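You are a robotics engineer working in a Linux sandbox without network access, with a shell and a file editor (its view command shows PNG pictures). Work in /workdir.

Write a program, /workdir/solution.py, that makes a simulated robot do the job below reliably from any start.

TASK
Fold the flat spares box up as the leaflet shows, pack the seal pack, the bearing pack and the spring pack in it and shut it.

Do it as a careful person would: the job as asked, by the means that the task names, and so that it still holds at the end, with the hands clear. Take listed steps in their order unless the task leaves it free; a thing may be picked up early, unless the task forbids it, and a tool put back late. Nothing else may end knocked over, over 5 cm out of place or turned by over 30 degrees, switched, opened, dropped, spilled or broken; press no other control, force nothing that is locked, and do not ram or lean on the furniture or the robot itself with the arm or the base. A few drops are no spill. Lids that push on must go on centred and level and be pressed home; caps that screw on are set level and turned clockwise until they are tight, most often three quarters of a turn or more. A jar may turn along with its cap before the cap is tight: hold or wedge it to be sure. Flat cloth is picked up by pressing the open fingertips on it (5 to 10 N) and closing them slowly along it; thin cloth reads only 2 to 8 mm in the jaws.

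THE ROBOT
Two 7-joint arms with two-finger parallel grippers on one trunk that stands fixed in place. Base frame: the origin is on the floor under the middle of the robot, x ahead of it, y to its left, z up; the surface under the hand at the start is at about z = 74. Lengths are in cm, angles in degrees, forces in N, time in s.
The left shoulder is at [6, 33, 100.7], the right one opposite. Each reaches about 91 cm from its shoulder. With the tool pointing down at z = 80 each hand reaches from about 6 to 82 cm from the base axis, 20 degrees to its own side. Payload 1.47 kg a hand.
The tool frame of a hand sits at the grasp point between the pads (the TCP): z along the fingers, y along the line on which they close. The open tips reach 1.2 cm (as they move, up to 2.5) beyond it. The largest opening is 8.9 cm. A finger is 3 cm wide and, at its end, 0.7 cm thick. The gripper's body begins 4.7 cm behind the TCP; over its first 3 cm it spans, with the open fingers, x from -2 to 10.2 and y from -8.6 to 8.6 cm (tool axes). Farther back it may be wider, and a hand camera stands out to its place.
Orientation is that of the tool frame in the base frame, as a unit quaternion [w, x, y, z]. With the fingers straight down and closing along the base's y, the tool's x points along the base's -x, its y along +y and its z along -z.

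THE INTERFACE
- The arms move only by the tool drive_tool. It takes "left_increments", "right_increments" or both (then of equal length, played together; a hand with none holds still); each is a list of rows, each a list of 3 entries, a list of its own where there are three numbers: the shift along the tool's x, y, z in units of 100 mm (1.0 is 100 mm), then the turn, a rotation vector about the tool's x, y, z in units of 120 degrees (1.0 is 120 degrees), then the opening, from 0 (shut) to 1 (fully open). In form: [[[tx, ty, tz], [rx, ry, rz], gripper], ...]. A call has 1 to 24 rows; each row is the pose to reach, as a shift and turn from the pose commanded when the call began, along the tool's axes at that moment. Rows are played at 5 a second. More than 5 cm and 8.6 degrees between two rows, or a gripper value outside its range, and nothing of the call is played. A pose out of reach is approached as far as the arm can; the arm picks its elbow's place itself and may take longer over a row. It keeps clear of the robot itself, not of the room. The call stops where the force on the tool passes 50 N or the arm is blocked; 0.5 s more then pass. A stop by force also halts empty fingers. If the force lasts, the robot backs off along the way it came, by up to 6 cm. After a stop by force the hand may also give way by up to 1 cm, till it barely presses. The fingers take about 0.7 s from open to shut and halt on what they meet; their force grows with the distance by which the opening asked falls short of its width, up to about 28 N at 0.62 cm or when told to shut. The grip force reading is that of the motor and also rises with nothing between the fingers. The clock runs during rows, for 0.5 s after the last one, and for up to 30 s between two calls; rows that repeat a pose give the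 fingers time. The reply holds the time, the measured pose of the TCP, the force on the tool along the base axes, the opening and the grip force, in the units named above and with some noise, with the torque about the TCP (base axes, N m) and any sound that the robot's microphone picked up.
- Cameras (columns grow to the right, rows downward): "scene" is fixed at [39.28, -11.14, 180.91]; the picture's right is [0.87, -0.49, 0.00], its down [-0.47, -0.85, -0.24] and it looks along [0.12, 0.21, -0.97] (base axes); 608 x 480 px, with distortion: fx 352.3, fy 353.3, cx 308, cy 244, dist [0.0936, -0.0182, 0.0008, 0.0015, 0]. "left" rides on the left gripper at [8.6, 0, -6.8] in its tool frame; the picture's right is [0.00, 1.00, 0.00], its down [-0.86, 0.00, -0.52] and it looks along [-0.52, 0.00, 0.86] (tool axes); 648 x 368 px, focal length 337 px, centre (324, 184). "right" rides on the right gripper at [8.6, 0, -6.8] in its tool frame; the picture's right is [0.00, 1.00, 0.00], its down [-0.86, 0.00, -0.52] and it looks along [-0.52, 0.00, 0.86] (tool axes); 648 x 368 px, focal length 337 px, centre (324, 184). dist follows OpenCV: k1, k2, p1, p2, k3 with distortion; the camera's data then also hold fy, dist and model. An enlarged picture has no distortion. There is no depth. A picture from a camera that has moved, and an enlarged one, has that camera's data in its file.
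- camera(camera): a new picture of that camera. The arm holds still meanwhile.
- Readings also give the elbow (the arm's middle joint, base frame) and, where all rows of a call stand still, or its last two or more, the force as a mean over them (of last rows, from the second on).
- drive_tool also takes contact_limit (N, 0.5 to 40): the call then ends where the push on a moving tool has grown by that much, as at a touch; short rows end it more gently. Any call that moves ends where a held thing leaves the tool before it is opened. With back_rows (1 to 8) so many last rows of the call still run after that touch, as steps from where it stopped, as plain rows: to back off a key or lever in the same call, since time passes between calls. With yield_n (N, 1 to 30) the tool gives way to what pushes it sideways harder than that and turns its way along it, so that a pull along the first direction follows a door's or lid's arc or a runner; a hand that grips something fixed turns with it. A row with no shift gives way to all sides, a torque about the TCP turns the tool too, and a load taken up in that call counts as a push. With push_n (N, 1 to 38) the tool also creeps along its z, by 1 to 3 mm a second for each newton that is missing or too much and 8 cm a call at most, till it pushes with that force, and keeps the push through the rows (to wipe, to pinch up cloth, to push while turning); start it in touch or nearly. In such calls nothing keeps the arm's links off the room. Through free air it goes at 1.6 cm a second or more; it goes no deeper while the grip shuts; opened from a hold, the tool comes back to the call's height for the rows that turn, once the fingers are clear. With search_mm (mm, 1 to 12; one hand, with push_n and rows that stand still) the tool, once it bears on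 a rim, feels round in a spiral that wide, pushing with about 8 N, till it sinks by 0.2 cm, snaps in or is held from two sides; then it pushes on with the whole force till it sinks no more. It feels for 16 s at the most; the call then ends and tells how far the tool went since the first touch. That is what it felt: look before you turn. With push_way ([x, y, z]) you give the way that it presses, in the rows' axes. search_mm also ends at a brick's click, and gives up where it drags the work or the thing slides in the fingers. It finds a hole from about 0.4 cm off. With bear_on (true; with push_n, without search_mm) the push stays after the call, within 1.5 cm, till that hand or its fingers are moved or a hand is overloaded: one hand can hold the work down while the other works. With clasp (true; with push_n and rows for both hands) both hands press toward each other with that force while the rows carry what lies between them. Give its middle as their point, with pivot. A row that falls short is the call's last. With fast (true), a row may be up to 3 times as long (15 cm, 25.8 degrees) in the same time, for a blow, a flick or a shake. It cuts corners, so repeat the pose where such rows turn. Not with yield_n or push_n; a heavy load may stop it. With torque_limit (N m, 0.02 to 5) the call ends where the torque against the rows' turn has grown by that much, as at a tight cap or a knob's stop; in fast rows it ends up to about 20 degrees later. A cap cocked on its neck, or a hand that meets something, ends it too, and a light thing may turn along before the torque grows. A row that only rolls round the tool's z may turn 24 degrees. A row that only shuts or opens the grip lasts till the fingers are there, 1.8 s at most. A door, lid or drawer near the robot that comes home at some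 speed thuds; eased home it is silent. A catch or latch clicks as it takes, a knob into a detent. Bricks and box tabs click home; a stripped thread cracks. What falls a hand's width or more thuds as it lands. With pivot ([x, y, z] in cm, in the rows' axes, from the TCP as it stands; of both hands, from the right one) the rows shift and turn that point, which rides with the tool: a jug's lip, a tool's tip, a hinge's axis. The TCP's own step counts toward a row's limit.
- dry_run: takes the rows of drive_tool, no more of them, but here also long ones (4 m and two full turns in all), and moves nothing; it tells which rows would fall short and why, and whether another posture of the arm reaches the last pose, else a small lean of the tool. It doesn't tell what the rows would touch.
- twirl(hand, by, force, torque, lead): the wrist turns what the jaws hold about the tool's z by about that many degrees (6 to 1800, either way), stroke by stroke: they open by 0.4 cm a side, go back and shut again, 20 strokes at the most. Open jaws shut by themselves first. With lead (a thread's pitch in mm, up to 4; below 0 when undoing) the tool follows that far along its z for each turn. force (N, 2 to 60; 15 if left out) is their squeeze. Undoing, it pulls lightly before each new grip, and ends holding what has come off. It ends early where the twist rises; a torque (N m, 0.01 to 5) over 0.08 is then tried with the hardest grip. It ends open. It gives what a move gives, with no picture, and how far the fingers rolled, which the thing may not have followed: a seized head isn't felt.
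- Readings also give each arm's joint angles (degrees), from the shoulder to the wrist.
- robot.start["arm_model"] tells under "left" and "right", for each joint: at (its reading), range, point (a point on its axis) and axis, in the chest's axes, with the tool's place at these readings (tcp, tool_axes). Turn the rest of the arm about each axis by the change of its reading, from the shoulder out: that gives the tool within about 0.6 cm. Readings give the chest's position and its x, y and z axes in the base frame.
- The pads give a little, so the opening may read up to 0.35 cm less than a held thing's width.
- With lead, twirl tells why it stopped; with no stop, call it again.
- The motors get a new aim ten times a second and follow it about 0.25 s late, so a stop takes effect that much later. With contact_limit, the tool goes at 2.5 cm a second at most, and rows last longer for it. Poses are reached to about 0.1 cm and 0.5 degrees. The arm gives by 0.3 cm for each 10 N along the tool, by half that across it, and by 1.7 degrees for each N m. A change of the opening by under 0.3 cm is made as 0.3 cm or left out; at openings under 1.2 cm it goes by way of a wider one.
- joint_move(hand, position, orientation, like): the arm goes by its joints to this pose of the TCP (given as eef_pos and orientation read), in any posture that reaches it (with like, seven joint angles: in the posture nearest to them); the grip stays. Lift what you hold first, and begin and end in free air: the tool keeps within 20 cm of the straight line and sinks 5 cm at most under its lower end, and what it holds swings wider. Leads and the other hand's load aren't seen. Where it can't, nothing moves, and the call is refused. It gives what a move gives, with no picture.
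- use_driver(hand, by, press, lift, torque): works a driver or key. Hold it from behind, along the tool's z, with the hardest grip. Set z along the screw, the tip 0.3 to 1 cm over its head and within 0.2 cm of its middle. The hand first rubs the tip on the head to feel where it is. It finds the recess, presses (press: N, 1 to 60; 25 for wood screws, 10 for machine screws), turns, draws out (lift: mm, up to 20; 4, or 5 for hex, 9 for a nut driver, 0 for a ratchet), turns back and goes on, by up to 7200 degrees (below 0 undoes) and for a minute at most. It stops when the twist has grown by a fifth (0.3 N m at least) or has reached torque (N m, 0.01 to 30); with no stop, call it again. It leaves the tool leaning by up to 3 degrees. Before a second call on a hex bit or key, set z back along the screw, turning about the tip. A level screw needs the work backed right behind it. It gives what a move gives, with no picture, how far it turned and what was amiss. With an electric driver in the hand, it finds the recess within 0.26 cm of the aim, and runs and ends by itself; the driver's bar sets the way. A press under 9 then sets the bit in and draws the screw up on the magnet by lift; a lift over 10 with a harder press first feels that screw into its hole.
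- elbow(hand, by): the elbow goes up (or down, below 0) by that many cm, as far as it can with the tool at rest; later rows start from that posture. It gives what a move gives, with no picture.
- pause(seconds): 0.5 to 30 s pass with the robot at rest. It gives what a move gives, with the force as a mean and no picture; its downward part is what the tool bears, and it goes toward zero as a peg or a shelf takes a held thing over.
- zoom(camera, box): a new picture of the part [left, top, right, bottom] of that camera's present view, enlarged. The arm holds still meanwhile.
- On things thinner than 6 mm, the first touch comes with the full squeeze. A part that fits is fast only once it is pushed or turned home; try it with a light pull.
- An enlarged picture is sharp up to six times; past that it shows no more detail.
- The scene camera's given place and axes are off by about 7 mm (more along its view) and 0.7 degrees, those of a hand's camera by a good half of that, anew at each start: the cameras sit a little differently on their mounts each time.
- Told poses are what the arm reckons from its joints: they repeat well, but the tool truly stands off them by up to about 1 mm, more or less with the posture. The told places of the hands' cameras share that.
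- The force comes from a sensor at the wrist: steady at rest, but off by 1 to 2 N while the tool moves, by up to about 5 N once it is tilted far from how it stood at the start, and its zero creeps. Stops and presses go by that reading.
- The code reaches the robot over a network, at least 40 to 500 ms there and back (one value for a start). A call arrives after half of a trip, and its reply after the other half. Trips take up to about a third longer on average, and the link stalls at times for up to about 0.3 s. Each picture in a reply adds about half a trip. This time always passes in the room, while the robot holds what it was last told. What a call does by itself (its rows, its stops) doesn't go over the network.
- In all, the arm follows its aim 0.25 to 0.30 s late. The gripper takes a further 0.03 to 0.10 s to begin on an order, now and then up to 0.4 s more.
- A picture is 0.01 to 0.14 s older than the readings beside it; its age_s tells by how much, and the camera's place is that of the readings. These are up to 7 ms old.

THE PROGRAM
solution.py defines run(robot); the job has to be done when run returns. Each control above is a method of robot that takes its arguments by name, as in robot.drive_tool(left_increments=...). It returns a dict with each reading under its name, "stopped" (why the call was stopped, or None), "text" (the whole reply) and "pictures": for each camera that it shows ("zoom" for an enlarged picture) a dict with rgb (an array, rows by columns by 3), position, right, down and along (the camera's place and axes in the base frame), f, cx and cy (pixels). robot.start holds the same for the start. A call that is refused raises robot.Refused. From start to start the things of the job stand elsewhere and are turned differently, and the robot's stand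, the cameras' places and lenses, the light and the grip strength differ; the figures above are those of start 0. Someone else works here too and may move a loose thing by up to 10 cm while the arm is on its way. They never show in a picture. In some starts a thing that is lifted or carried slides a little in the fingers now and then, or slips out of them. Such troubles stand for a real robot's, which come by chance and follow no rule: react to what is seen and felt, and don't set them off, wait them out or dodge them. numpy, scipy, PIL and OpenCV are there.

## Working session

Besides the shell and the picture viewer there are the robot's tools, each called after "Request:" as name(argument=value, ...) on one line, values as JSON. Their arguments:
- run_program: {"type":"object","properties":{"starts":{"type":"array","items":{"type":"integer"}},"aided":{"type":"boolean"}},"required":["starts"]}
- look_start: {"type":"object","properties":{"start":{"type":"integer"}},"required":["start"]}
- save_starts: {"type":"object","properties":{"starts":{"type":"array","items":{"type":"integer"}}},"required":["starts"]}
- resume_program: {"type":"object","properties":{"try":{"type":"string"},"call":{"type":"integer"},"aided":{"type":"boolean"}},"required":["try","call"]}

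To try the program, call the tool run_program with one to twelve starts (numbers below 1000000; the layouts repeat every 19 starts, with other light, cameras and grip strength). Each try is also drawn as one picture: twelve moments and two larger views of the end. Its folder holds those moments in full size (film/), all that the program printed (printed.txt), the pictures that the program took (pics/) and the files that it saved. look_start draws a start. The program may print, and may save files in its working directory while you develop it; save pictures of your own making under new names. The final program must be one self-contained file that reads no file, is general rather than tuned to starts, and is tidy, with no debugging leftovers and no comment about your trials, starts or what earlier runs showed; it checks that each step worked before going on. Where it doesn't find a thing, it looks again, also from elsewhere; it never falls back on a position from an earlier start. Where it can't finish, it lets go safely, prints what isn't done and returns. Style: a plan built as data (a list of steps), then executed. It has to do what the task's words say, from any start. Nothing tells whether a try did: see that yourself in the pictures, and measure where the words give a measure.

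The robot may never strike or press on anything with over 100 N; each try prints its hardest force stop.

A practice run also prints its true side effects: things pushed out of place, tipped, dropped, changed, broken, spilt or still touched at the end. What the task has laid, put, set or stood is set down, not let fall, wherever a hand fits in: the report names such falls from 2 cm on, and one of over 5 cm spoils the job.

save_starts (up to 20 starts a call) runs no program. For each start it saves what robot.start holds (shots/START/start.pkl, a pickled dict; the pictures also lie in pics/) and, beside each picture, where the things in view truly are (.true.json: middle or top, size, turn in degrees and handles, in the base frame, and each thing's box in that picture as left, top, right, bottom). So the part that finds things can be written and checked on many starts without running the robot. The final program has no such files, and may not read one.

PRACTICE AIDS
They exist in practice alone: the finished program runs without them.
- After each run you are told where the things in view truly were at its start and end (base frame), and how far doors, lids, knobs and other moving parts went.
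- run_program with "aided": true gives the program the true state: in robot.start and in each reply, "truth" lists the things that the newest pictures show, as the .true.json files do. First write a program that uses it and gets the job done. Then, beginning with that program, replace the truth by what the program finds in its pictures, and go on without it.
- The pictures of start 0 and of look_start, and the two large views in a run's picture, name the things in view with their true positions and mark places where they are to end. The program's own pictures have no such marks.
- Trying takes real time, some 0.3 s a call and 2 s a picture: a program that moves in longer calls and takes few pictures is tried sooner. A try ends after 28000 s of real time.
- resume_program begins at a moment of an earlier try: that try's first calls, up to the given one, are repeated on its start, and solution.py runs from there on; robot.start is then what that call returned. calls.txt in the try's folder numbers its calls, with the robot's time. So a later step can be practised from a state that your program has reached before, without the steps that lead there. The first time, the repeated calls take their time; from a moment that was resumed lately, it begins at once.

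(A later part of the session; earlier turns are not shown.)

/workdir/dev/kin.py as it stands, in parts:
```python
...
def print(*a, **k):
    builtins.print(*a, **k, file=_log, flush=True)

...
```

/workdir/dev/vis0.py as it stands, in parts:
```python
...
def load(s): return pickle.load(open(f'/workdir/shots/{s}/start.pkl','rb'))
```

View /tmp/m.png

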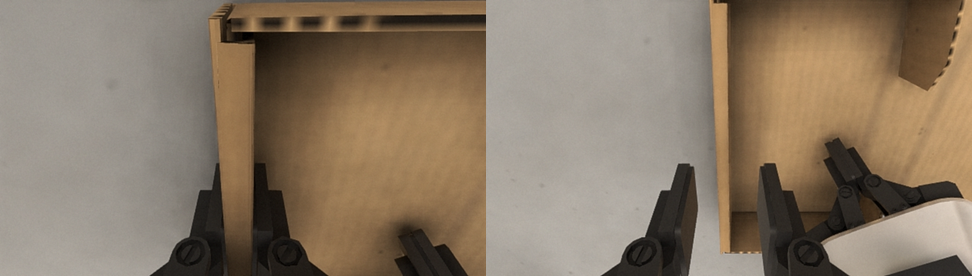

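```bash
cd /workdir; ls; ls dev runs; wc -l dev/*.py; cat dev/mk.sh dev/lg dev/hp
```

```text
dev
pics
runs
shots
solution.py
start0
dev:
am.py
e1.py
e10.py
e11.py
e12.py
e13.py
e2.py
e3.py
e4.py
e5.py
e6.py
e7.py
e8.py
e9.py
hp
kin.py
lg
lib0.py
mk.sh
mont.py
sk1.py
sk2.py
sk3.py
t1.py
vis0.py

runs:
002_start0
003_start11
004_start11
005_start11
006_start11
007_start11
008_start11
009_start11
010_start11
011_start11
012_start11
013_start11
014_start11
015_start16
016_start16
017_start16
018_start16
019_start16
020_start16
021_start16
022_start16
023_start16
024_start16
025_start16
026_start16
   10 dev/am.py
   23 dev/e1.py
   11 dev/e10.py
   34 dev/e11.py
   16 dev/e12.py
   36 dev/e13.py
   23 dev/e2.py
   44 dev/e3.py
   23 dev/e4.py
   27 dev/e5.py
   29 dev/e6.py
   21 dev/e7.py
   27 dev/e8.py
   27 dev/e9.py
   73 dev/kin.py
  126 dev/lib0.py
    9 dev/mont.py
   57 dev/sk1.py
   67 dev/sk2.py
  186 dev/sk3.py
   14 dev/t1.py
   19 dev/vis0.py
  902 total
#!/bin/bash
cd /workdir/dev; cat "$@" > ../solution.py
#!/bin/bash
cd /workdir; d=$(ls -d runs/* | tail -1); echo $d; cat $(find $d -name log.txt)
#!/bin/bash
cd /workdir; d=$(ls -d runs/* | tail -1); python3 dev/mont.py ${1:-2} ${2:-1} $(ls $d/pics/*_left.png $d/pics/*_right.png $d/pics/*_zoom.png 2>/dev/null | grep -v '/000_' | sort | tail -${3:-4})
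```

```bash
cd /workdir/dev; cat lib0.py kin.py; head -c 600 am.py
```

```text
import math
import numpy as np
import cv2
from scipy.spatial.transform import Rotation as Rot
np.set_printoptions(precision=2, suppress=True, linewidth=200)
HANDS = ('left', 'right')
MAX_GAP = 8.9

def unit(v):
    v = np.asarray(v, float)
    return v / np.linalg.norm(v)

def turn(axis, deg):
    return Rot.from_rotvec(unit(axis) * math.radians(deg)).as_matrix()

def frame(z, y):
    z = unit(z)
    y = unit(np.asarray(y, float) - z * np.dot(y, z))
    return np.column_stack([np.cross(y, z), y, z])

DOWN = frame([0, 0, -1], [0, 1, 0])

class Pose:
    def __init__(s, p, R, g):
        s.p, s.R, s.g = np.array(p, float), np.array(R, float), float(g)
    def mix(s, o, t):
        rv = Rot.from_matrix(s.R.T @ o.R).as_rotvec()
        return Pose(s.p + (o.p - s.p) * t, s.R @ Rot.from_rotvec(rv * t).as_matrix(), s.g + (o.g - s.g) * t)
    def gap_to(s, o):
        return np.linalg.norm(o.p - s.p), math.degrees(Rot.from_matrix(s.R.T @ o.R).magnitude())
    def moved(s, d, g=None):
        return Pose(s.p + np.asarray(d, float), s.R, s.g if g is None else g)

class Rig:
    def __init__(s, robot):
        s.robot = robot
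        s.last = robot.start
        s.truth = {}
        s.note(robot.start)
        s.cmd = {h: s.measured(h) for h in HANDS}
        s.n = 0
    def note(s, r):
        if 'left_eef_pos' in r:
            s.last = r
        for t in r.get('truth') or []:
            s.truth[t['name'].replace('flat spares box ', '')] = t
    def call(s, name, **kw):
        r = getattr(s.robot, name)(**kw)
        s.n += 1
        s.note(r)
        return r
    def measured(s, h):
        r = s.last
        w, x, y, z = r[h + '_orientation']
        return Pose(r[h + '_eef_pos'], Rot.from_quat([x, y, z, w]).as_matrix(), r[h + '_finger_gap'])
    def force(s, h):
        return np.array(s.last[h + '_ft_force'])
    def sync(s, h):
        m = s.measured(h)
        s.cmd[h] = Pose(m.p, m.R, s.cmd[h].g)
    def rows(s, h, poses):
        c = s.cmd[h]
        return [[(c.R.T @ (q.p - c.p) / 10).tolist(),
                 (np.degrees(Rot.from_matrix(c.R.T @ q.R).as_rotvec()) / 120).tolist(),
                 float(np.clip(q.g / MAX_GAP, 0, 1))] for q in poses]
    def go(s, left=None, right=None, step=4.0, ang=8.0, **kw):
        ways = {h: (w if isinstance(w, list) else [w]) for h, w in (('left', left), ('right', right)) if w is not None}
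        n = max(len(w) for w in ways.values())
        path = {h: [] for h in ways}
        at = {h: s.cmd[h] for h in ways}
        for i in range(n):
            to = {h: w[min(i, len(w) - 1)] for h, w in ways.items()}
            k = max(1, *(math.ceil(max(d / step, a / ang) - 1e-6) for d, a in (at[h].gap_to(to[h]) for h in ways)))
            for h in ways:
                path[h] += [at[h].mix(to[h], (j + 1) / k) for j in range(k)]
            at = to
        total = len(next(iter(path.values())))
        for i in range(0, total, 24):
            part = {h: p[i:i + 24] for h, p in path.items()}
            r = s.call('drive_tool', **{h + '_increments': s.rows(h, p) for h, p in part.items()}, **kw)
            for h, p in part.items():
                s.cmd[h] = p[-1]
            short = [l for l in r['text'].splitlines() if 'out of reach' in l or 'short' in l]
            if r['stopped'] or short:
                for h in part:
                    s.sync(h)
                print('   stopped:', (r['stopped'] or '')[:70], short)
                return r
        return r
    def jump(s, h, pose, like=None):
        x, y, z, w = Rot.from_matrix(pose.R).as_quat()
        kw = {} if like is None else {'like': list(map(float, like))}
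        r = s.call('joint_move', hand=h, position=pose.p.tolist(), orientation=[w, x, y, z], **kw)
        s.sync(h)
        return r
    def show(s, tag=''):
        r = s.last
        print(f"[{s.n}] {tag} t={r['t']}", *[f"{h[0]}: {np.array(r[h+'_eef_pos'])} err {np.array(r[h+'_eef_pos'])-s.cmd[h].p} F{s.force(h)} g{r[h+'_finger_gap']}" for h in HANDS])
    def angles(s, look=True):
        if look:
            s.call('camera', camera='scene' if look is True else look)
        b = s.truth['flat spares box']
        print('    t', s.last['t'], 'box', b['centre'], b['yaw'], b['tilt'], {''.join(w[0] for w in k.split()) if k not in ('lid',) else k: v['now'] for k, v in s.truth.items() if 'now' in v and abs(v['now']) > 0.5})
    def boxframe(s):
        b = s.truth['flat spares box']
        yaws = [b['yaw']]
        for k, off in (('front wall', 180), ('back wall', 0), ('left side', 90), ('right side', -90)):
            if k in s.truth:
                a = s.truth[k]['axis']
                d = (math.degrees(math.atan2(a[1], a[0])) - off - b['yaw'] + 180) % 360 - 180
                if abs(d) < 1: yaws += [b['yaw'] + d] * 2
        return Box(b['centre'][:2], np.mean(yaws))

class Box:
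    def __init__(s, c, yaw):
        s.c, s.yaw = np.array([c[0], c[1], 74.0]), yaw
        s.R = turn([0, 0, 1], yaw)
    def pt(s, p):
        return s.c + s.R @ np.asarray(p, float)
    def tip(s, p, z=(0, 0, -1), x=(0, 1, 0), g=0.0, at=(0, 0, 0)):
        R = s.R @ aim(z, x)
        return Pose(s.pt(p) - R @ (np.array([0, 0, reach(g)]) + at), R, g)

def reach(g):
    return float(np.interp(g, [0, 1, 2, 3, 4, 5, 6, 7, 8, 8.9], [2.46, 2.53, 2.56, 2.53, 2.46, 2.34, 2.16, 1.93, 1.62, 1.28]))


class Arm:
    def __init__(s, model, chest):
        s.at = np.array(model['at'], float)
        s.lim = np.array(model['range'], float)
        s.point = np.array(model['point'], float) + chest
        s.axis = np.array([unit(a) for a in model['axis']])
        s.tcp = np.array(model['tcp'], float) + chest
        u, _, vt = np.linalg.svd(np.array(model['tool_axes'], float).T)
        s.R0 = u @ vt
    def fk(s, q):
        turns = Rot.from_rotvec(s.axis * np.radians(np.asarray(q) - s.at)[:, None]).as_matrix()
        R, t, pts, axes = np.eye(3), np.zeros(3), [], []
        for T, p, a in zip(turns, s.point, s.axis):
            pts.append(R @ p + t); axes.append(R @ a)
            t = t + R @ (p - T @ p); R = R @ T
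        return R @ s.tcp + t, R @ s.R0, np.array(pts), np.array(axes)
    def ik(s, pose, q0, rest=None, iters=60):
        q = np.array(q0, float)
        for _ in range(iters):
            p, R, pts, axes = s.fk(q)
            e = np.r_[(pose.p - p) / 30, Rot.from_matrix(pose.R @ R.T).as_rotvec()]
            J = np.vstack([np.cross(axes, p - pts).T / 30, axes.T])
            Ji = J.T @ np.linalg.inv(J @ J.T + 1e-4 * np.eye(6))
            dq = Ji @ e
            if rest is not None:
                want = np.radians(rest - q) * np.array([0, 0, 1, 0, 0.3, 0, 0])
                dq += 0.3 * (want - Ji @ (J @ want))
            big = np.abs(dq).max()
            q = np.clip(q + np.degrees(dq) * min(1, 0.3 / (big + 1e-9)), s.lim[:, 0] + 2, s.lim[:, 1] - 2)
            if big < 1e-3:
                break
        return q, np.linalg.norm(e[:3]) * 30 + np.degrees(np.linalg.norm(e[3:])) * 0.3
    def posture(s, pose):
        d = pose.p - pose.R[:, 2] * 25 - s.point[0]
        head = math.degrees(math.atan2(d[1], d[0])) * s.axis[0][2]
        best = None
        for q7 in (-120, 0, 120):
            q, err = s.ik(pose, [head, 10, 0, 90, 0, 70, q7], rest=np.zeros(7))
            cost = err * 100 + abs(q[6]) * 0.3 + abs(q[4]) + abs(q[2])
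            if best is None or cost < best[0]:
                best = cost, q, err
        return best[1], best[2]

def aim(z, x):
    z = unit(z)
    x = unit(np.asarray(x, float) - z * np.dot(x, z))
    return np.column_stack([x, np.cross(z, x), z])

def lean(deg, toward):
    t = unit([toward[0], toward[1], 0])
    return t * math.sin(math.radians(deg)) + np.array([0, 0, -math.cos(math.radians(deg))])

def setup(robot):
    g = Rig(robot)
    g.arm = {h: Arm(robot.start['arm_model'][h], np.array(robot.start['chest position'])) for h in HANDS} if 'arm_model' in robot.start else None
    return g

def hop(g, h, pose):
    q, err = g.arm[h].posture(pose)
    g.jump(h, pose, like=q)
    print('  hop', h, q, g.last[h + '_joint angles'])
    if abs(g.cmd[h].g - pose.g) > 0.2:
        g.go(**{h: pose})

import builtins
_log = open('log.txt', 'w')
def print(*a, **k):
    builtins.print(*a, **k, file=_log, flush=True)

def bear(g, h, n=12, rows=5):
    r = g.go(**{h: [g.cmd[h]] * rows}, push_n=n, bear_on=True)
    return r
AM = {'left': {'at': [66.74, -37.21, -38.65, 126.4, -22.19, 84.65, -143.68], 'range': [[-175.0, 175.0], [-116.0, 118.0], [-175.0, 175.0], [-3.0, 181.0], [-175.0, 175.0], [-95.0, 178.0], [-175.0, 175.0]], 'point': [[6.0, 33.0, 0.0], [6.0, 33.0, 0.0], [-1.0, 49.28, 23.33], [3.3, 47.58, 25.81], [33.03, 29.3, 29.79], [33.03, 29.3, 29.79], [39.14, 24.77, 20.09]], 'axis': [[0.0, 0.0, -1.0], [0.9187, 0.395, 0.0], [0.2389, -0.5556, -0.7964], [0.521, 0.7654, -0.3778], [-0.8013, 0.5911, 0.0925], [0.5935, 0.8049, -0.0019], [0.0005, 0.002, 1.0]], 'slides': [False, False, False, False, False, False, False]
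```

```bash
cd /workdir/dev; cat sk2.py sk3.py e10.py e11.py e13.py
```

```text
SGN = {'left': 1, 'right': -1}
def other(h): return 'left' if h == 'right' else 'right'
def meanF(g, h): return np.array(g.last.get(h + '_mean force', g.force(h)))
def tipin(g, B, h, at=(0,0,0)):
    m = g.measured(h)
    return B.R.T @ (m.p + m.R @ (np.array(at, float) + [0, 0, reach(g.cmd[h].g)]) - B.c)
def wrap(a): return (a + 180) % 360 - 180
W = Box((0, 0), 0)
def heading(a): return [math.cos(math.radians(a)), math.sin(math.radians(a)), 0]

def look(g):
    g.angles()
    return g.boxframe()

def rise(g, h, z):
    c = tipin(g, W, h)
    return g.cmd[h].moved([0, 0, max(0, z - c[2])])

def free(g, h, up=9):
    g.sync(h)
    g.go(**{h: rise(g, h, up)})
    g.sync(h)

def move_pack(g, h, name, to, yaw_to, z_to=0.0, up=4):
    t = g.truth[name]; w = t['size'][0]
    a = t['yaw'] + 90
    a = wrap(2 * (a - SGN[h] * 30)) / 2 + SGN[h] * 30
    P = lambda c, z, a, gap: Pose([c[0], c[1], 74 + z + 2.45], aim([0, 0, -1], heading(a)), gap)
    c = t['centre']
    hop(g, h, P(c, 12, a, w + 2.5))
    g.go(**{h: [P(c, 3, a, w + 2.5), P(c, 0.35, a, w + 2.5)]})
    g.go(**{h: [P(c, 0.35, a, w - 0.3)] * 3}); print(name, 'grip', g.last[h + '_finger_gap'], g.last[h + '_grasp_force'])
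    w -= 0.3
    g.go(**{h: [P(c, up, a, w), P(to, up, yaw_to, w), P(to, 1 + z_to, yaw_to, w), P(to, 0.35 + z_to, yaw_to, w)]})
    g.go(**{h: [P(to, 0.35 + z_to, yaw_to, w + 1.2)] * 3 + [P(to, 10, yaw_to, w + 1.2)]})

OUTLINE = np.array([(10.3,-16.6),(10.3,-11.7),(14.0,-11.7),(14.95,-10.2),(14.95,10.2),(14.0,11.7),(10.0,11.7),(12.5,15),(13.3,17.5),(13.3,21),(9.6,23),(8.6,26.9)])
OUTLINE = np.vstack([OUTLINE, OUTLINE[::-1] * [-1, 1]])
def drag(g, c_to, yaw_to, first=True):
    M = np.array([0, 4.0, 0])
    for it in range(14):
        B = look(g)
        G = Box(c_to, yaw_to)
        da, d = wrap(yaw_to - B.yaw), G.pt(M) - B.pt(M)
        if abs(da) < 2 and np.linalg.norm(d) < 0.8: break
        da = float(np.clip(da * 1.35, -50, 50))
        d = d * 1.05
        pts = {}
        for h in HANDS:
            u = B.R.T @ heading(90 * SGN[h] - da / 2)
            r = max(r for r in np.arange(5, 17, 0.5) if cv2.pointPolygonTest(OUTLINE.astype(np.float32), tuple((M + u * r)[:2]), True) > 1.8)
            pts[h] = B.pt(M + u * r) - B.pt(M)
        def P(h, t, z):
            T = turn([0, 0, 1], da * t)
            R = T @ aim([0, 0, -1], heading(45 * SGN[h] - da / 2))
            return Pose(B.pt(M) + d * t + T @ pts[h] + [0, 0, z + reach(0)], R, 0)
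        if first:
            for h in HANDS: hop(g, h, P(h, 0, 10))
            first = False
        g.go(**{h: [P(h, 0, 4), P(h, 0, 0.5)] for h in HANDS})
        g.go(**{h: [g.cmd[h]] * 3 for h in HANDS}, push_n=4)
        for h in HANDS: g.sync(h)
        z = {h: tipin(g, W, h)[2] for h in HANDS}
        g.go(**{h: [P(h, t, z[h]) for t in np.linspace(0, 1, 15)[1:]] for h in HANDS}, push_n=4)
        for h in HANDS: g.sync(h)
        g.go(**{h: g.cmd[h].moved([0, 0, 4]) for h in HANDS})
        for h in HANDS: g.sync(h)
def sind(a): return math.sin(math.radians(a))
def cosd(a): return math.cos(math.radians(a))

def hold(g, B, h, X, Y, n=28, tilt=15, up=9):
    s = SGN[h]
    k = dict(z=lean(tilt, [-s, 0, 0]), x=[s, 0, 0], at=(1.5, 0, 0))
    g.go(**{h: [rise(g, h, up), B.tip([X, Y, up], **k), B.tip([X, Y, 0.6], **k)]})
    bear(g, h, n, rows=6)

def lift_flap(g, B, h, hinge, out, L, pre=1.3, top=62, z0=0.0):
    hinge, out = np.array([*hinge, 0.0]), np.array([*out, 0.0])
    at = np.array([-1.5, 0, 0])
    T = lambda d, z: B.tip(hinge + out * d + [0, 0, z], x=out, at=at)
    def rep(tag):
        p = tipin(g, B, h, at) - hinge; F = B.R.T @ meanF(g, h)
        print(f'  {tag}: d {p@out:.2f} z {p[2]:.2f} Fout {F@out:.1f} Fz {F[2]:.1f}')
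    g.go(**{h: [rise(g, h, 9), T(L + 1.2, 9), T(L + 1.2, 1)]})
    g.go(**{h: [T(L + 0.8, -0.05)] + [T(L - pre, 0)] * 3}, step=0.5); rep('pre')
    way = lambda t: T((L - pre) * cosd(t), (L - pre / 2) * sind(t))
    f = 4.8 / L
    g.go(**{h: [way(t * f) for t in (1.5, 3, 5, 8, 11, 15, 20, 20, 20)]}); rep('20')
    g.go(**{h: [way(t) for t in np.arange(20 * f + 5 * f, top, 7 * f)] + [way(top)] * 3}); rep('top')
    return T, rep

def fold_side(g, B, h, over=138, dwell=10):
    s = SGN[h]
    T, rep = lift_flap(g, B, h, (s * 10.15, 0), (s, 0), 4.8)
    arc = lambda t, r, off=0.15: T(r * cosd(t) + off * sind(t), r * sind(t) - off * cosd(t))
    g.go(**{h: [arc(55, 5.1, 0), T(5.6, 2.0), T(5.6, 0.6)]})
    g.go(**{h: [T(1.2, 0.8), T(0.3, 2.9), arc(100, 3.6), arc(120, 3.6)] + [arc(over, 3.6)] * 4}, step=0.8); rep('over'); g.angles()
    g.call('pause', seconds=dwell)
    g.go(**{h: [arc(115, 3.6), arc(95, 3.6), T(1.8, 3.4), T(1.8, 7)]}, step=1.2); g.angles()

def fold_ear(g, B, h, sy, over=145, side=84, z=1.2):
    s = SGN[h]
    def P(a, z, extra=0):
        d = np.array([-s * sind(a), sy * cosd(a), 0]); n = np.array([s * cosd(a), sy * sind(a), 0])
        rho = np.interp(a, [0, 90, 145], [3.3, 3.3, 4.2])
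        lean_out = cosd(side) * np.interp(a, [0, 90], [4.6, 1.5])
        c = np.array([s * (10.15 + lean_out), sy * 6.06, z]) + d * rho + n * (0.14 + 1.5 * abs(cosd(a)) + 0.9 * abs(sind(a)) + extra)
        return B.tip(c, x=[s, 0, 0])
    g.go(**{h: [rise(g, h, 6.5), P(0, 6.5, 1.2), P(0, z, 1.2)]})
    g.go(**{h: [P(a, z) for a in np.linspace(0, over, 14)] + [P(over, z)] * 2}, step=1.2)
    print('  ear', s, sy, B.R.T @ meanF(g, h)); g.angles()
    g.go(**{h: [P(a, z) for a in np.linspace(over, 65, 6)] + [P(65, 6.5)]}); g.angles()

def slide(g, B, h, X, Y, d, tilt=15):
    hold(g, B, h, X, Y, n=6, tilt=tilt)
    g.sync(h)
    g.go(**{h: [g.cmd[h].moved(B.R @ np.array([*d, 0]) * t) for t in np.linspace(0, 1, 8)[1:]]}, push_n=6)
    free(g, h, 3)

def front_up(g, B, h, gap=5, pre=0.9, X=0):
    s = SGN[h]; L = 10.2
    def T(d, z, gap=gap, tilt=4):
        return B.tip([X, -6.43 - d, z], z=lean(tilt, [0, 1, 0]) * [1, 1, 1], x=[s, 0, 0], g=gap, at=(0, s * gap / 2, 0))
    def rep(tag):
        p = tipin(g, B, h, (0, s * g.cmd[h].g / 2, 0)); F = B.R.T @ meanF(g, h)
        print(f'  {tag}: d {-6.43-p[1]:.2f} z {p[2]:.2f} Fout {-F[1]:.1f} Fz {F[2]:.1f}')
    g.go(**{h: [rise(g, h, 9), T(L + 1.2, 9), T(L + 1.2, 1)]})
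    g.go(**{h: [T(L + 0.8, -0.05)] + [T(L - pre, 0)] * 3}, step=0.5); rep('pre')
    way = lambda t: T((L - pre) * cosd(t), (L - pre / 2) * sind(t))
    g.go(**{h: [way(t) for t in (0.7, 1.5, 2.5, 4, 6, 8, 10, 10, 10)]}); rep('10'); g.angles()
    g.go(**{h: [way(t) for t in (13, 16, 20, 24, 28, 32, 32, 32)]}); rep('32'); g.angles()
    g.go(**{h: [way(t) for t in (37, 42, 48, 54, 54, 54)]}); rep('54'); g.angles()
    g.go(**{h: [T(4, 7.3), T(2, 7), T(0.1, 6.8), T(0.1, 6.8), T(0.1, 6.8)]}, step=0.8); rep('up'); g.angles()
    g.call('camera', camera=h)
    return T, rep

def front_up(g, B, h, gap=4, n=7, X=-2):
    s = SGN[h]; L = 10.2
    def T(d, z, gap=gap, tilt=5):
        return B.tip([X, -6.43 - d, z], z=lean(tilt, [0, 1, 0]), x=[s, 0, 0], g=gap, at=(0, s * gap / 2, 0))
    def rep(tag):
        p = tipin(g, B, h, (0, s * g.cmd[h].g / 2, 0)); F = B.R.T @ meanF(g, h)
        print(f'  {tag}: d {-6.43-p[1]:.2f} z {p[2]:.2f} Fout {-F[1]:.1f} Fz {F[2]:.1f}')
        return -6.43 - p[1], p[2]
    g.go(**{h: [rise(g, h, 9), T(L + 1.2, 9), T(L + 1.2, 0.6)]})
    g.go(**{h: [g.cmd[h]] * 3}, push_n=2); g.sync(h); d, z0 = rep('table')
    g.go(**{h: [T(L + 0.6, z0 + 0.08)]})
    way = (g.cmd[h].R.T @ B.R[:, 1]).tolist()
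    g.go(**{h: [g.cmd[h]] * 5}, push_n=n, push_way=way); g.sync(h); d0, z = rep('pre')
    def up(hs):
        c = g.cmd[h]; d, z = rep('from')
        ins = lambda q: (q * q) / (2 * 7.5)
        g.go(**{h: [c.moved(B.R @ [0, ins(q) - ins(z - z0), q - (z - z0)]) for q in hs] + [c.moved(B.R @ [0, ins(hs[-1]) - ins(z - z0), hs[-1] - (z - z0)])] * 2}, push_n=n, push_way=way)
        g.sync(h); rep('to'); g.angles()
    up([0.2, 0.4, 0.6, 0.9, 1.2, 1.6, 2.0])
    up([2.4, 2.8, 3.2, 3.6, 4.0])
    up([4.3, 4.6, 4.9, 5.2])
    return T, rep

def land(g, h, pose):
    for k in range(6):
        g.go(**{h: [pose.moved([0, 0, -0.15 * k])] * 3})
        fz = meanF(g, h)[2]
        if fz > 1.5:
            print('  landed', k, fz, g.measured(h).p[2] - pose.p[2])
            return g.cmd[h].p[2] + fz / 30 - pose.p[2]

def front_up(g, B, h, gap=4, n=7, X=-2):
    s = SGN[h]; L = 10.2
    def T(d, z, gap=gap, tilt=5):
        return B.tip([X, -6.43 - d, z], z=lean(tilt, [0, 1, 0]), x=[s, 0, 0], g=gap, at=(0, s * gap / 2, 0))
    def rep(tag):
        p = tipin(g, B, h, (0, s * g.cmd[h].g / 2, 0)); F = B.R.T @ meanF(g, h)
        print(f'  {tag}: d {-6.43-p[1]:.2f} z {p[2]:.2f} Fout {-F[1]:.1f} Fz {F[2]:.1f}')
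        return -6.43 - p[1], p[2]
    g.go(**{h: [rise(g, h, 9), T(L + 1.2, 9), T(L + 1.2, 0.6)]})
    z0 = land(g, h, T(L + 1.0, 0)); rep('table')
    g.go(**{h: [T(L + 0.6, z0 + 0.03), T(L - 0.2, z0 + 0.03)]}, step=0.5)
    way = (g.cmd[h].R.T @ B.R[:, 1]).tolist()
    g.go(**{h: [g.cmd[h]] * 8}, push_n=n, push_way=way); d0, z = rep('pre'); print(g.last['text'][:600])
    def up(hs):
        g.sync(h)
        c = g.cmd[h]; d, z = rep('from')
        ins = lambda q: (q * q) / (2 * 7.5)
        g.go(**{h: [c.moved(B.R @ [0, ins(q) - ins(z - z0), q - (z - z0)]) for q in hs] + [c.moved(B.R @ [0, ins(hs[-1]) - ins(z - z0), hs[-1] - (z - z0)])] * 2}, push_n=n, push_way=way)
        rep('to'); g.angles()
    up([0.2, 0.4, 0.6, 0.9, 1.2, 1.6, 2.0])
    up([2.4, 2.8, 3.2, 3.6, 4.0])
    up([4.3, 4.6, 4.9, 5.2])
    g.sync(h)
    return T, rep

def front_up(g, B, h, gap=4, n=7, X=-2):
    s = SGN[h]; L = 10.2
    def T(d, z, gap=gap, tilt=6):
        return B.tip([X, -6.43 - d, z], z=lean(tilt, [0, 1, 0]), x=[s, 0, 0], g=gap, at=(0, s * gap / 2, 0))
    def rep(tag):
        p = tipin(g, B, h, (0, s * g.cmd[h].g / 2, 0)); F = B.R.T @ meanF(g, h)
        print(f'  {tag}: d {-6.43-p[1]:.2f} z {p[2]:.2f} Fout {-F[1]:.1f} Fz {F[2]:.1f}')
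        return -6.43 - p[1], p[2]
    g.go(**{h: [rise(g, h, 9), T(L + 0.7, 9), T(L + 0.7, 0.6)]})
    z0 = land(g, h, T(L + 0.6, 0)); rep('table')
    way = (g.cmd[h].R.T @ B.R[:, 1]).tolist()
    def catch():
        g.go(**{h: [T(L + 0.5, z0), T(L - 0.3, z0)]}, step=0.5)
        g.go(**{h: [g.cmd[h]] * 6}, push_n=n, push_way=way); rep('pre')
    def up(hs, n=n):
        g.sync(h)
        c = g.cmd[h]; d, z = rep('from')
        ins = lambda q: (q * q) / (2 * 7.5)
        g.go(**{h: [c.moved(B.R @ [0, ins(q) - ins(z - z0), q - (z - z0)]) for q in hs] + [c.moved(B.R @ [0, ins(hs[-1]) - ins(z - z0), hs[-1] - (z - z0)])] * 2}, push_n=n, push_way=way)
        rep('to'); g.angles()
    catch()
    up([0.2, 0.4, 0.6, 0.9, 1.2, 1.6, 2.0])
    up([2.4, 2.8, 3.2, 3.6, 4.0])
    g.call('pause', seconds=15); rep('dwelt'); g.angles()
    g.sync(h)
    g.go(**{h: [T(L - 0.2, 1.5), T(L + 0.5, 0.6)]}, step=1); g.angles()
    catch()
    up([0.2, 0.4, 0.6, 0.9, 1.2, 1.6, 2.0])
    up([2.4, 2.8, 3.2, 3.6, 4.0])
    up([4.3, 4.6, 4.9, 5.2])
    up([5.4, 5.6, 5.8, 6.0])
    g.sync(h)
    return T, rep

def hold_back(g, B, h, X, Y, n=28, tilt=15, up=9):
    s = SGN[h]
    u = np.array([s * sind(15), cosd(15), 0])
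    k = dict(z=lean(tilt, -u), x=u, at=(1.5, 0, 0))
    g.go(**{h: [rise(g, h, up), B.tip([X, Y, up], **k), B.tip([X, Y, 0.6], **k)]})
    bear(g, h, n, rows=6)

def roller(g, B, h, X=0):
    s = SGN[h]
    def T(Y, z, gap):
        return B.tip([X, Y, z], x=[s, 0, 0], g=gap, at=(0, -s * (gap / 2 + 0.28), 0))
    def P(psi, r=3.7):
        Y = -6.43 + 0.64 * sind(psi / 2) + r * sind(psi) - 0.44 * cosd(psi)
        z = 4.93 + 0.64 * cosd(psi / 2) + r * cosd(psi) + 0.14 * sind(psi)
        back = np.interp(psi, [110, 130], [-8.0, -6.65])
        return T(Y, z, max(Y - 0.28 - back, 4 if psi < 90 else 0))
    def rep(tag):
        p = tipin(g, B, h, (0, -s * (g.cmd[h].g / 2 + 0.28), 0)); F = B.R.T @ meanF(g, h)
        print(f'  {tag}: Y {p[1]:.2f} z {p[2]:.2f} FY {F[1]:.1f} Fz {F[2]:.1f} gap', g.last[h + '_finger_gap'], g.last[h + '_grasp_force'], [l for l in g.last['text'].splitlines() if 'sound' in l or 'click' in l])
    return T, P, rep

def hold_at(g, B, h, X, Y, az=30, n=28, tilt=18, up=9):
    s = SGN[h]
    u = np.array([s * cosd(az), sind(az), 0])
    k = dict(z=lean(tilt, -u), x=u, at=(1.5, 0, 0))
    g.go(**{h: [rise(g, h, up), B.tip([X, Y, up], **k), B.tip([X, Y, 0.6], **k)]})
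    bear(g, h, n, rows=6)
def run(robot):
    g = setup(robot)
    hop(g, 'left', W.tip([45, 35, 25], x=heading(45)))
    hop(g, 'right', W.tip([45, -35, 25], x=heading(-45)))
    g.angles()
    move_pack(g, 'right', 'bearing pack', (55, -32), 0)
    g.angles()
    move_pack(g, 'right', 'spring pack', (45, -34), 0)
    drag(g, (54.5, 0), 90)
    g.go(**{h: W.tip([50, 25 * SGN[h], 14], x=heading(90 * SGN[h])) for h in HANDS})
    g.angles(); g.call('pause', seconds=0.5); print('calls', g.n)
def run(robot):
    g = setup(robot)
    drag(g, (51.5, -6), 90)
    B = look(g)
    hold(g, B, 'right', -3, 0); B = look(g)
    fold_side(g, B, 'left', over=143, dwell=15)
    free(g, 'right')
    B = look(g)
    hold(g, B, 'left', 3, 0); B = look(g)
    fold_side(g, B, 'right', over=143, dwell=15)
    print('calls', g.n)
    B = look(g)
    fold_ear(g, B, 'right', -1, over=153)
    fold_ear(g, B, 'right', 1, over=153)
    free(g, 'left')
    B = look(g)
    hold(g, B, 'right', -2.5, 0, n=15); B = look(g)
    fold_ear(g, B, 'left', -1, over=153)
    fold_ear(g, B, 'left', 1, over=153)
    free(g, 'right')
    g.go(**{h: W.tip([52, -6 + 18 * SGN[h], 12], x=heading(90 * SGN[h])) for h in HANDS})
    g.call('pause', seconds=0.5); print('calls', g.n)
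    B = look(g)
    hold_back(g, B, 'left', 0, 4.5); B = look(g)
    h = 'right'
    T, rep = front_up(g, B, h, X=0)
    g.go(**{h: [T(5.0, 5.8)] * 3}, step=0.6); rep('a'); g.angles()
    g.go(**{h: [T(3, 6.3)] * 3}, step=0.6); rep('b'); g.angles()
    g.go(**{h: [T(0.1, 6.3)] * 3}, step=0.6); rep('c'); g.angles()
    g.call('camera', camera=h)
    g.go(**{h: [T(-0.5, 6.3)] * 3}, step=0.8); rep('more'); g.angles()
    g.go(**{h: [T(2, 7), T(7, 7.5), T(8, 10)]}, step=1.5); g.angles()
    g.call('camera', camera=h)
    g.call('pause', seconds=0.5); print('calls', g.n)
def run(robot):
    g = setup(robot)
    free(g, 'left')
    B = look(g); hold_at(g, B, 'left', 3, 4.2)
    B = look(g); h = 'right'; s = -1; X = -2.5
    def T(Y, z, gap, tilt=0):
        return B.tip([X, Y, z], z=lean(tilt, [0, 1, 0]), x=[s, 0, 0], g=gap, at=(0, -s * (gap / 2 + 0.28), 0))
    def YZ(psi, r):
        return (-6.3 + 0.64 * sind(min(psi, 90)) + r * sind(psi) - 0.44 * cosd(psi), 4.93 + 0.64 * cosd(min(psi, 90)) + r * cosd(psi) + 0.14 * sind(psi))
    P = lambda psi, gap=0, r=3.7, tilt=0: T(*YZ(psi, r), gap, tilt)
    _, _, rep0 = roller(g, B, h)
    def rep(t): rep0(t); print('      holder', B.R.T @ meanF(g, 'left'))
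    g.go(**{h: [T(-15, 10, 0), T(-15, 5.8, 0)]})
    g.go(**{h: [T(-6.43 - 8.6 * cosd(t) - 0.5, 8.6 * sind(t), 0) for t in (48, 56, 64, 72, 80, 88)] + [P(0), P(15)] + [P(30)] * 3}, step=1); rep(30); g.angles()
    for a in (60, 88):
        g.go(**{h: [P(a - 20), P(a - 10)] + [P(a)] * 3}, step=1); rep(a); g.angles()
    g.go(**{h: [P(88 + gap, gap, 3.7 - gap * 0.05, -gap * 1.2) for gap in np.arange(1.3, 5.4, 0.4)] + [P(94, 5.4, 3.4, -6)] * 2}); rep('open'); g.angles()
    def Q(psi):
        Y, z = YZ(psi, 3.4)
        back = np.interp(psi, [110, 130], [-8.0, -6.65])
        return T(Y, z, Y - 0.28 - back, np.interp(psi, [94, 110], [-6, 0]))
    g.go(**{h: [Q(a) for a in (100, 107, 114, 121, 128, 130, 130)]}, step=1); rep(130); g.angles()
    J = lambda gap, z: B.tip([X, -6.62 + gap / 2, z], x=[-1, 0, 0], g=gap)
    g.go(**{h: [J(3.6, z) for z in (2.2, 1.7, 1.2, 0.8, 0.5, 0.5, 0.5)]}); rep('down'); g.angles()
    g.go(**{h: [J(gap, 0.6) for gap in (3.2, 2.8, 2.4, 2.0, 1.6)] + [J(1.4, 0.6).moved([0,0,0], g=0)] * 3}); rep('hard'); g.angles()
    for k in range(1, 6):
        q = J(1.4, 0.6).moved(B.R @ [0, -0.5 * k, 0.04 * k], g=0)
        g.go(**{h: [q] * 4}); rep(k); g.angles(); print({k: v for k, v in g.last.items() if not k.startswith(('left', 'right', 'chest', 'text', 'truth'))})
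        if g.last[h + '_finger_gap'] < 1.1: break
    print(g.last['text'])
    q = J(0.9, 0.6)
    g.go(**{h: [q.moved([0, 0, 0], g=0)] * 3}); rep('back'); g.angles()
    g.call('camera', camera=h)
    g.go(**{h: [q.moved([0, 0, 0], g=3)] * 3}); g.go(**{h: [q.moved([0, 0, 9], g=3)]}); rep('free'); g.angles()
    g.call('camera', camera=h)
    g.call('pause', seconds=0.5); print('calls', g.n)
```

View /workdir/start0/pics/000_scene.png

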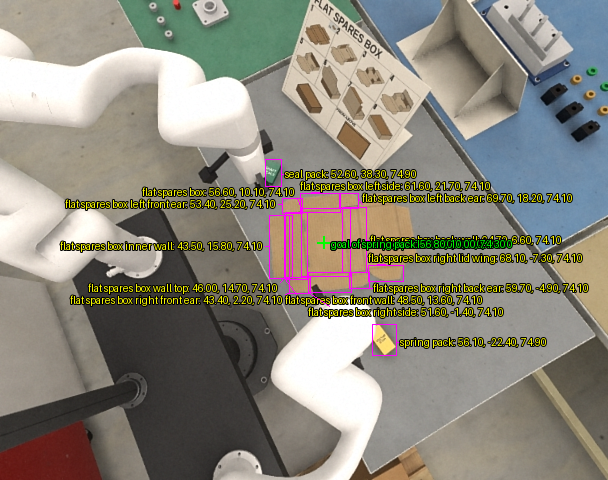

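```bash
cd /workdir; ls -R runs/026_start16 | head -50; cat dev/vis0.py; cat runs/026_start16/printed.txt | head; dev/lg | cut -c1-260; python3 -c "
import json
for t in json.load(open('shots/16/pics/000_scene.true.json')) if False else []: print(t)
"; ls shots/16 shots/16/pics; nproc; free -g
```

```text
runs/026_start16:
calls.txt
film
film.png
log.txt
pics
printed.txt
solution.py

runs/026_start16/film:
00_253s.png
01_256s.png
02_266s.png
03_268s.png
04_273s.png
05_276s.png
06_281s.png
07_282s.png
08_285s.png
09_287s.png
10_292s.png
11_293s.png

runs/026_start16/pics:
174_scene.json
174_scene.png
177_scene.json
177_scene.png
180_scene.json
180_scene.png
182_scene.json
182_scene.png
184_scene.json
184_scene.png
186_scene.json
186_scene.png
188_scene.json
188_scene.png
190_scene.json
190_scene.png
192_scene.json
192_scene.png
194_scene.json
194_scene.png
196_scene.json
196_scene.png
198_scene.json
198_scene.png
200_scene.json
200_scene.png
import numpy as np, cv2, pickle, json, glob
def project(pic, P):
    P=np.asarray(P,float)-np.array(pic['position'])
    x,y,z=P@np.array(pic['right']),P@np.array(pic['down']),P@np.array(pic['along'])
    z=np.maximum(z,1e-3); x,y=x/z,y/z
    if pic.get('dist') is not None:
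        k1,k2,p1,p2,k3=pic['dist']; r2=np.minimum(x*x+y*y,2.0); q=1+r2*(k1+r2*(k2+r2*k3))
        x,y=x*q+2*p1*x*y+p2*(r2+2*x*x),y*q+p1*(r2+2*y*y)+2*p2*x*y
    return np.stack([pic['cx']+pic['f']*x,pic['cy']+pic.get('fy',pic['f'])*y],-1)
def top(pic,x0,x1,y0,y1,res,z=74.0):
    X,Y=np.meshgrid(np.arange(x1,x0,-res),np.arange(y1,y0,-res),indexing='ij')
    uv=project(pic,np.stack([X,Y,np.full_like(X,z)],-1)).astype(np.float32)
    return cv2.remap(pic['rgb'],uv[...,0]-0.5,uv[...,1]-0.5,cv2.INTER_LINEAR)
def truth(s):
    T={}
    for f in glob.glob(f'/workdir/shots/{s}/pics/*.true.json'):
        for t in json.load(open(f))['things']: T[t['name']]=t
    return T
def load(s): return pickle.load(open(f'/workdir/shots/{s}/start.pkl','rb'))
runs/026_start16
    t 255.5 box [53.6, -5.6, 74.2] 90.0 0 {'iw': 1.4, 'lbe': 79.2, 'rbe': 77.6, 'wt': 1.4, 'ls': 76.9, 'fw': 46.7, 'rs': 77.4, 'lfe': 78.1, 'rfe': 78.2}
    t 260.1 box [54.1, -6.0, 74.1] 90.0 0 {'iw': 1.4, 'lbe': 79.2, 'rbe': 77.6, 'wt': 1.3, 'ls': 76.9, 'fw': 46.2, 'rs': 77.4, 'lfe': 78.0, 'rfe': 78.1}
  30: Y -4.68 z 8.93 FY -2.6 Fz 2.2 gap 0.0 16.3 []
      holder [ 4.45  6.66 27.05]
    t 266.2 box [54.2, -6.0, 74.1] 90.0 0 {'iw': 9.9, 'lbe': 79.2, 'rbe': 77.6, 'wt': 11.7, 'ls': 75.9, 'fw': 94.3, 'rs': 76.3, 'lfe': 107.4, 'rfe': 108.0}
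  60: Y -2.91 z 7.47 FY -1.4 Fz 3.9 gap 0.0 16.4 []
      holder [ 4.26  6.4  26.9 ]
    t 267.9 box [54.2, -6.0, 74.1] 90.0 0 {'iw': 13.6, 'lbe': 79.2, 'rbe': 77.6, 'wt': 36.5, 'ls': 75.6, 'fw': 95.1, 'rs': 76.1, 'lfe': 112.3, 'rfe': 113.6}
  88: Y -2.22 z 5.94 FY -0.4 Fz 11.3 gap 0.0 17.1 []
      holder [ 4.03  5.95 26.44]
    t 269.7 box [54.2, -6.0, 74.1] 90.0 0 {'iw': 16.3, 'lbe': 79.2, 'rbe': 77.6, 'wt': 58.0, 'ls': 79.6, 'fw': 94.0, 'rs': 79.6, 'lfe': 116.7, 'rfe': 116.7}
  open: Y -2.22 z 5.23 FY 2.4 Fz 7.4 gap 5.44 2.5 []
      holder [ 3.7  5.5 26.3]
    t 273.1 box [54.3, -6.1, 74.1] 90.0 0 {'iw': 17.1, 'lbe': 79.2, 'rbe': 77.6, 'wt': 68.3, 'ls': 84.3, 'fw': 91.9, 'rs': 84.3, 'lfe': 117.1, 'rfe': 117.1}
  130: Y -2.80 z 3.14 FY 0.9 Fz 6.2 gap 3.64 0.8 []
      holder [ 3.6  5.4 26. ]
    t 276.0 box [54.3, -6.1, 74.1] 90.0 0 {'iw': 21.9, 'lbe': 79.2, 'rbe': 77.6, 'wt': 98.4, 'ls': 90.2, 'fw': 90.5, 'rs': 90.0, 'lfe': 90.0, 'rfe': 90.0}
  down: Y -2.77 z 0.69 FY -0.3 Fz 4.1 gap 3.72 2.7 []
      holder [ 3.51  5.26 26.16]
    t 278.2 box [54.3, -6.1, 74.1] 90.0 0 {'iw': 45.7, 'lbe': 79.2, 'rbe': 77.6, 'wt': 97.3, 'ls': 90.2, 'fw': 90.4, 'rs': 90.0, 'lfe': 89.9, 'rfe': 89.9}
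  hard: Y -5.35 z 0.74 FY 4.4 Fz 4.3 gap 2.28 16.5 []
      holder [ 3.64  5.61 27.63]
    t 280.5 box [54.3, -6.1, 74.1] 90.0 0 {'iw': 73.2, 'lbe': 79.2, 'rbe': 77.6, 'wt': 89.1, 'ls': 89.7, 'fw': 88.7, 'rs': 89.7, 'lfe': 89.5, 'rfe': 89.5}
  1: Y -5.68 z 0.76 FY 8.6 Fz 6.0 gap 2.01 15.8 []
      holder [ 2.81  3.27 26.93]
    t 282.0 box [54.5, -6.1, 74.1] 91.0 0 {'iw': 84.6, 'lbe': 79.2, 'rbe': 77.6, 'wt': 81.6, 'ls': 89.7, 'fw': 88.6, 'rs': 89.7, 'lfe': 89.5, 'rfe': 89.5}
{'stopped': None, 't': 282.0, 'pictures': {}}
  2: Y -6.03 z 0.75 FY 11.3 Fz 7.8 gap 1.77 19.0 []
      holder [ 2.35  0.98 27.13]
    t 283.6 box [54.7, -6.1, 74.1] 91.0 0 {'iw': 93.8, 'lbe': 79.2, 'rbe': 77.6, 'wt': 76.0, 'ls': 89.6, 'fw': 88.9, 'rs': 89.7, 'lfe': 89.5, 'rfe': 89.5}
{'stopped': None, 't': 283.6, 'pictures': {}}
  3: Y -6.44 z 0.73 FY 13.5 Fz 6.9 gap 1.39 11.8 []
      holder [ 2.04 -0.8  27.9 ]
    t 285.1 box [54.9, -6.1, 74.1] 92.0 0 {'iw': 104.1, 'lbe': 79.2, 'rbe': 77.6, 'wt': 70.5, 'ls': 89.6, 'fw': 89.4, 'rs': 89.7, 'lfe': 89.6, 'rfe': 89.6}
{'stopped': None, 't': 285.1, 'pictures': {}}
  4: Y -6.82 z 0.69 FY 17.1 Fz 7.8 gap 0.95 20.3 []
      holder [ 1.5  -3.09 28.02]
    t 286.7 box [55.1, -6.1, 74.1] 92.0 0 {'iw': 108.1, 'lbe': 79.2, 'rbe': 77.6, 'wt': 72.0, 'ls': 89.6, 'fw': 89.9, 'rs': 89.6, 'lfe': 89.6, 'rfe': 89.6}
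{'stopped': None, 't': 286.7, 'pictures': {}}
t: 286.7
left_eef_pos: [51.08, -3.87, 77.09]
left_orientation: [0.149, 0.49, 0.856, -0.074]
left_ft_force: [2.7, 1.7, 28.8]
left_mean force: [3.09, 1.5, 28.02]
left_still pressing with: 28
left_torque: [0.3, -0.04, 0.05]
left_finger_gap: 0.0
left_grasp_force: 13.8
left_joint angles: [83.1, 42.5, -47.2, 113.1, 70.2, 33.9, 109.8]
left_elbow: [12.5, 11.2, 119.91]
right_eef_pos: [61.23, -8.15, 77.15]
right_orientation: [0.003, 0.715, -0.7, -0.006]
right_ft_force: [-16.8, -1.9, 7.7]
right_mean force: [-17.14, -2.02, 7.82]
right_torque: [0.04, -0.05, 0.54]
right_finger_gap: 0.95
right_grasp_force: 20.3
right_joint angles: [30.9, 40.8, -8.3, 92.6, 8.0, 47.8, 108.0]
right_elbow: [26.21, -21.81, 119.49]
right joints allow a turn about the tool's z of: [90.0, -320.0]
chest position: [-0.07, 0.0, 100.7]
chest axes: [[1.0, 0.0, 0.0009], [0.0, 1.0, -0.0001], [-0.0009, 0.0001, 1.0]]
  back: Y -6.34 z 0.69 FY -8.3 Fz -1.7 gap 0.92 19.6 []
      holder [ 1.97  2.34 31.02]
    t 288.1 box [54.7, -6.4, 74.1] 90.0 0 {'iw': 107.5, 'lbe': 79.2, 'rbe': 77.6, 'wt': 72.7, 'ls': 89.6, 'fw': 90.4, 'rs': 89.6, 'lfe': 89.8, 'rfe': 89.8}
  free: Y -4.49 z 9.56 FY 0.3 Fz -0.2 gap 3.04 0.0 []
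      holder [ 1.6  2.  30.5]
    t 292.0 box [54.6, -6.4, 74.1] 90.0 0 {'iw': 102.0, 'lbe': 79.2, 'rbe': 77.6, 'wt': 77.0, 'ls': 88.8, 'fw': 89.6, 'rs': 88.9, 'lfe': 89.6, 'rfe': 89.6}
calls 36
shots/16:
pics
start.pkl

shots/16/pics:
000_left.json
000_left.png
000_left.true.json
000_right.json
000_right.png
000_right.true.json
000_scene.json
000_scene.png
000_scene.true.json
2
               total        used        free      shared  buff/cache   available
Mem:               3           0           3           0           0           3
Swap:              0           0           0
```

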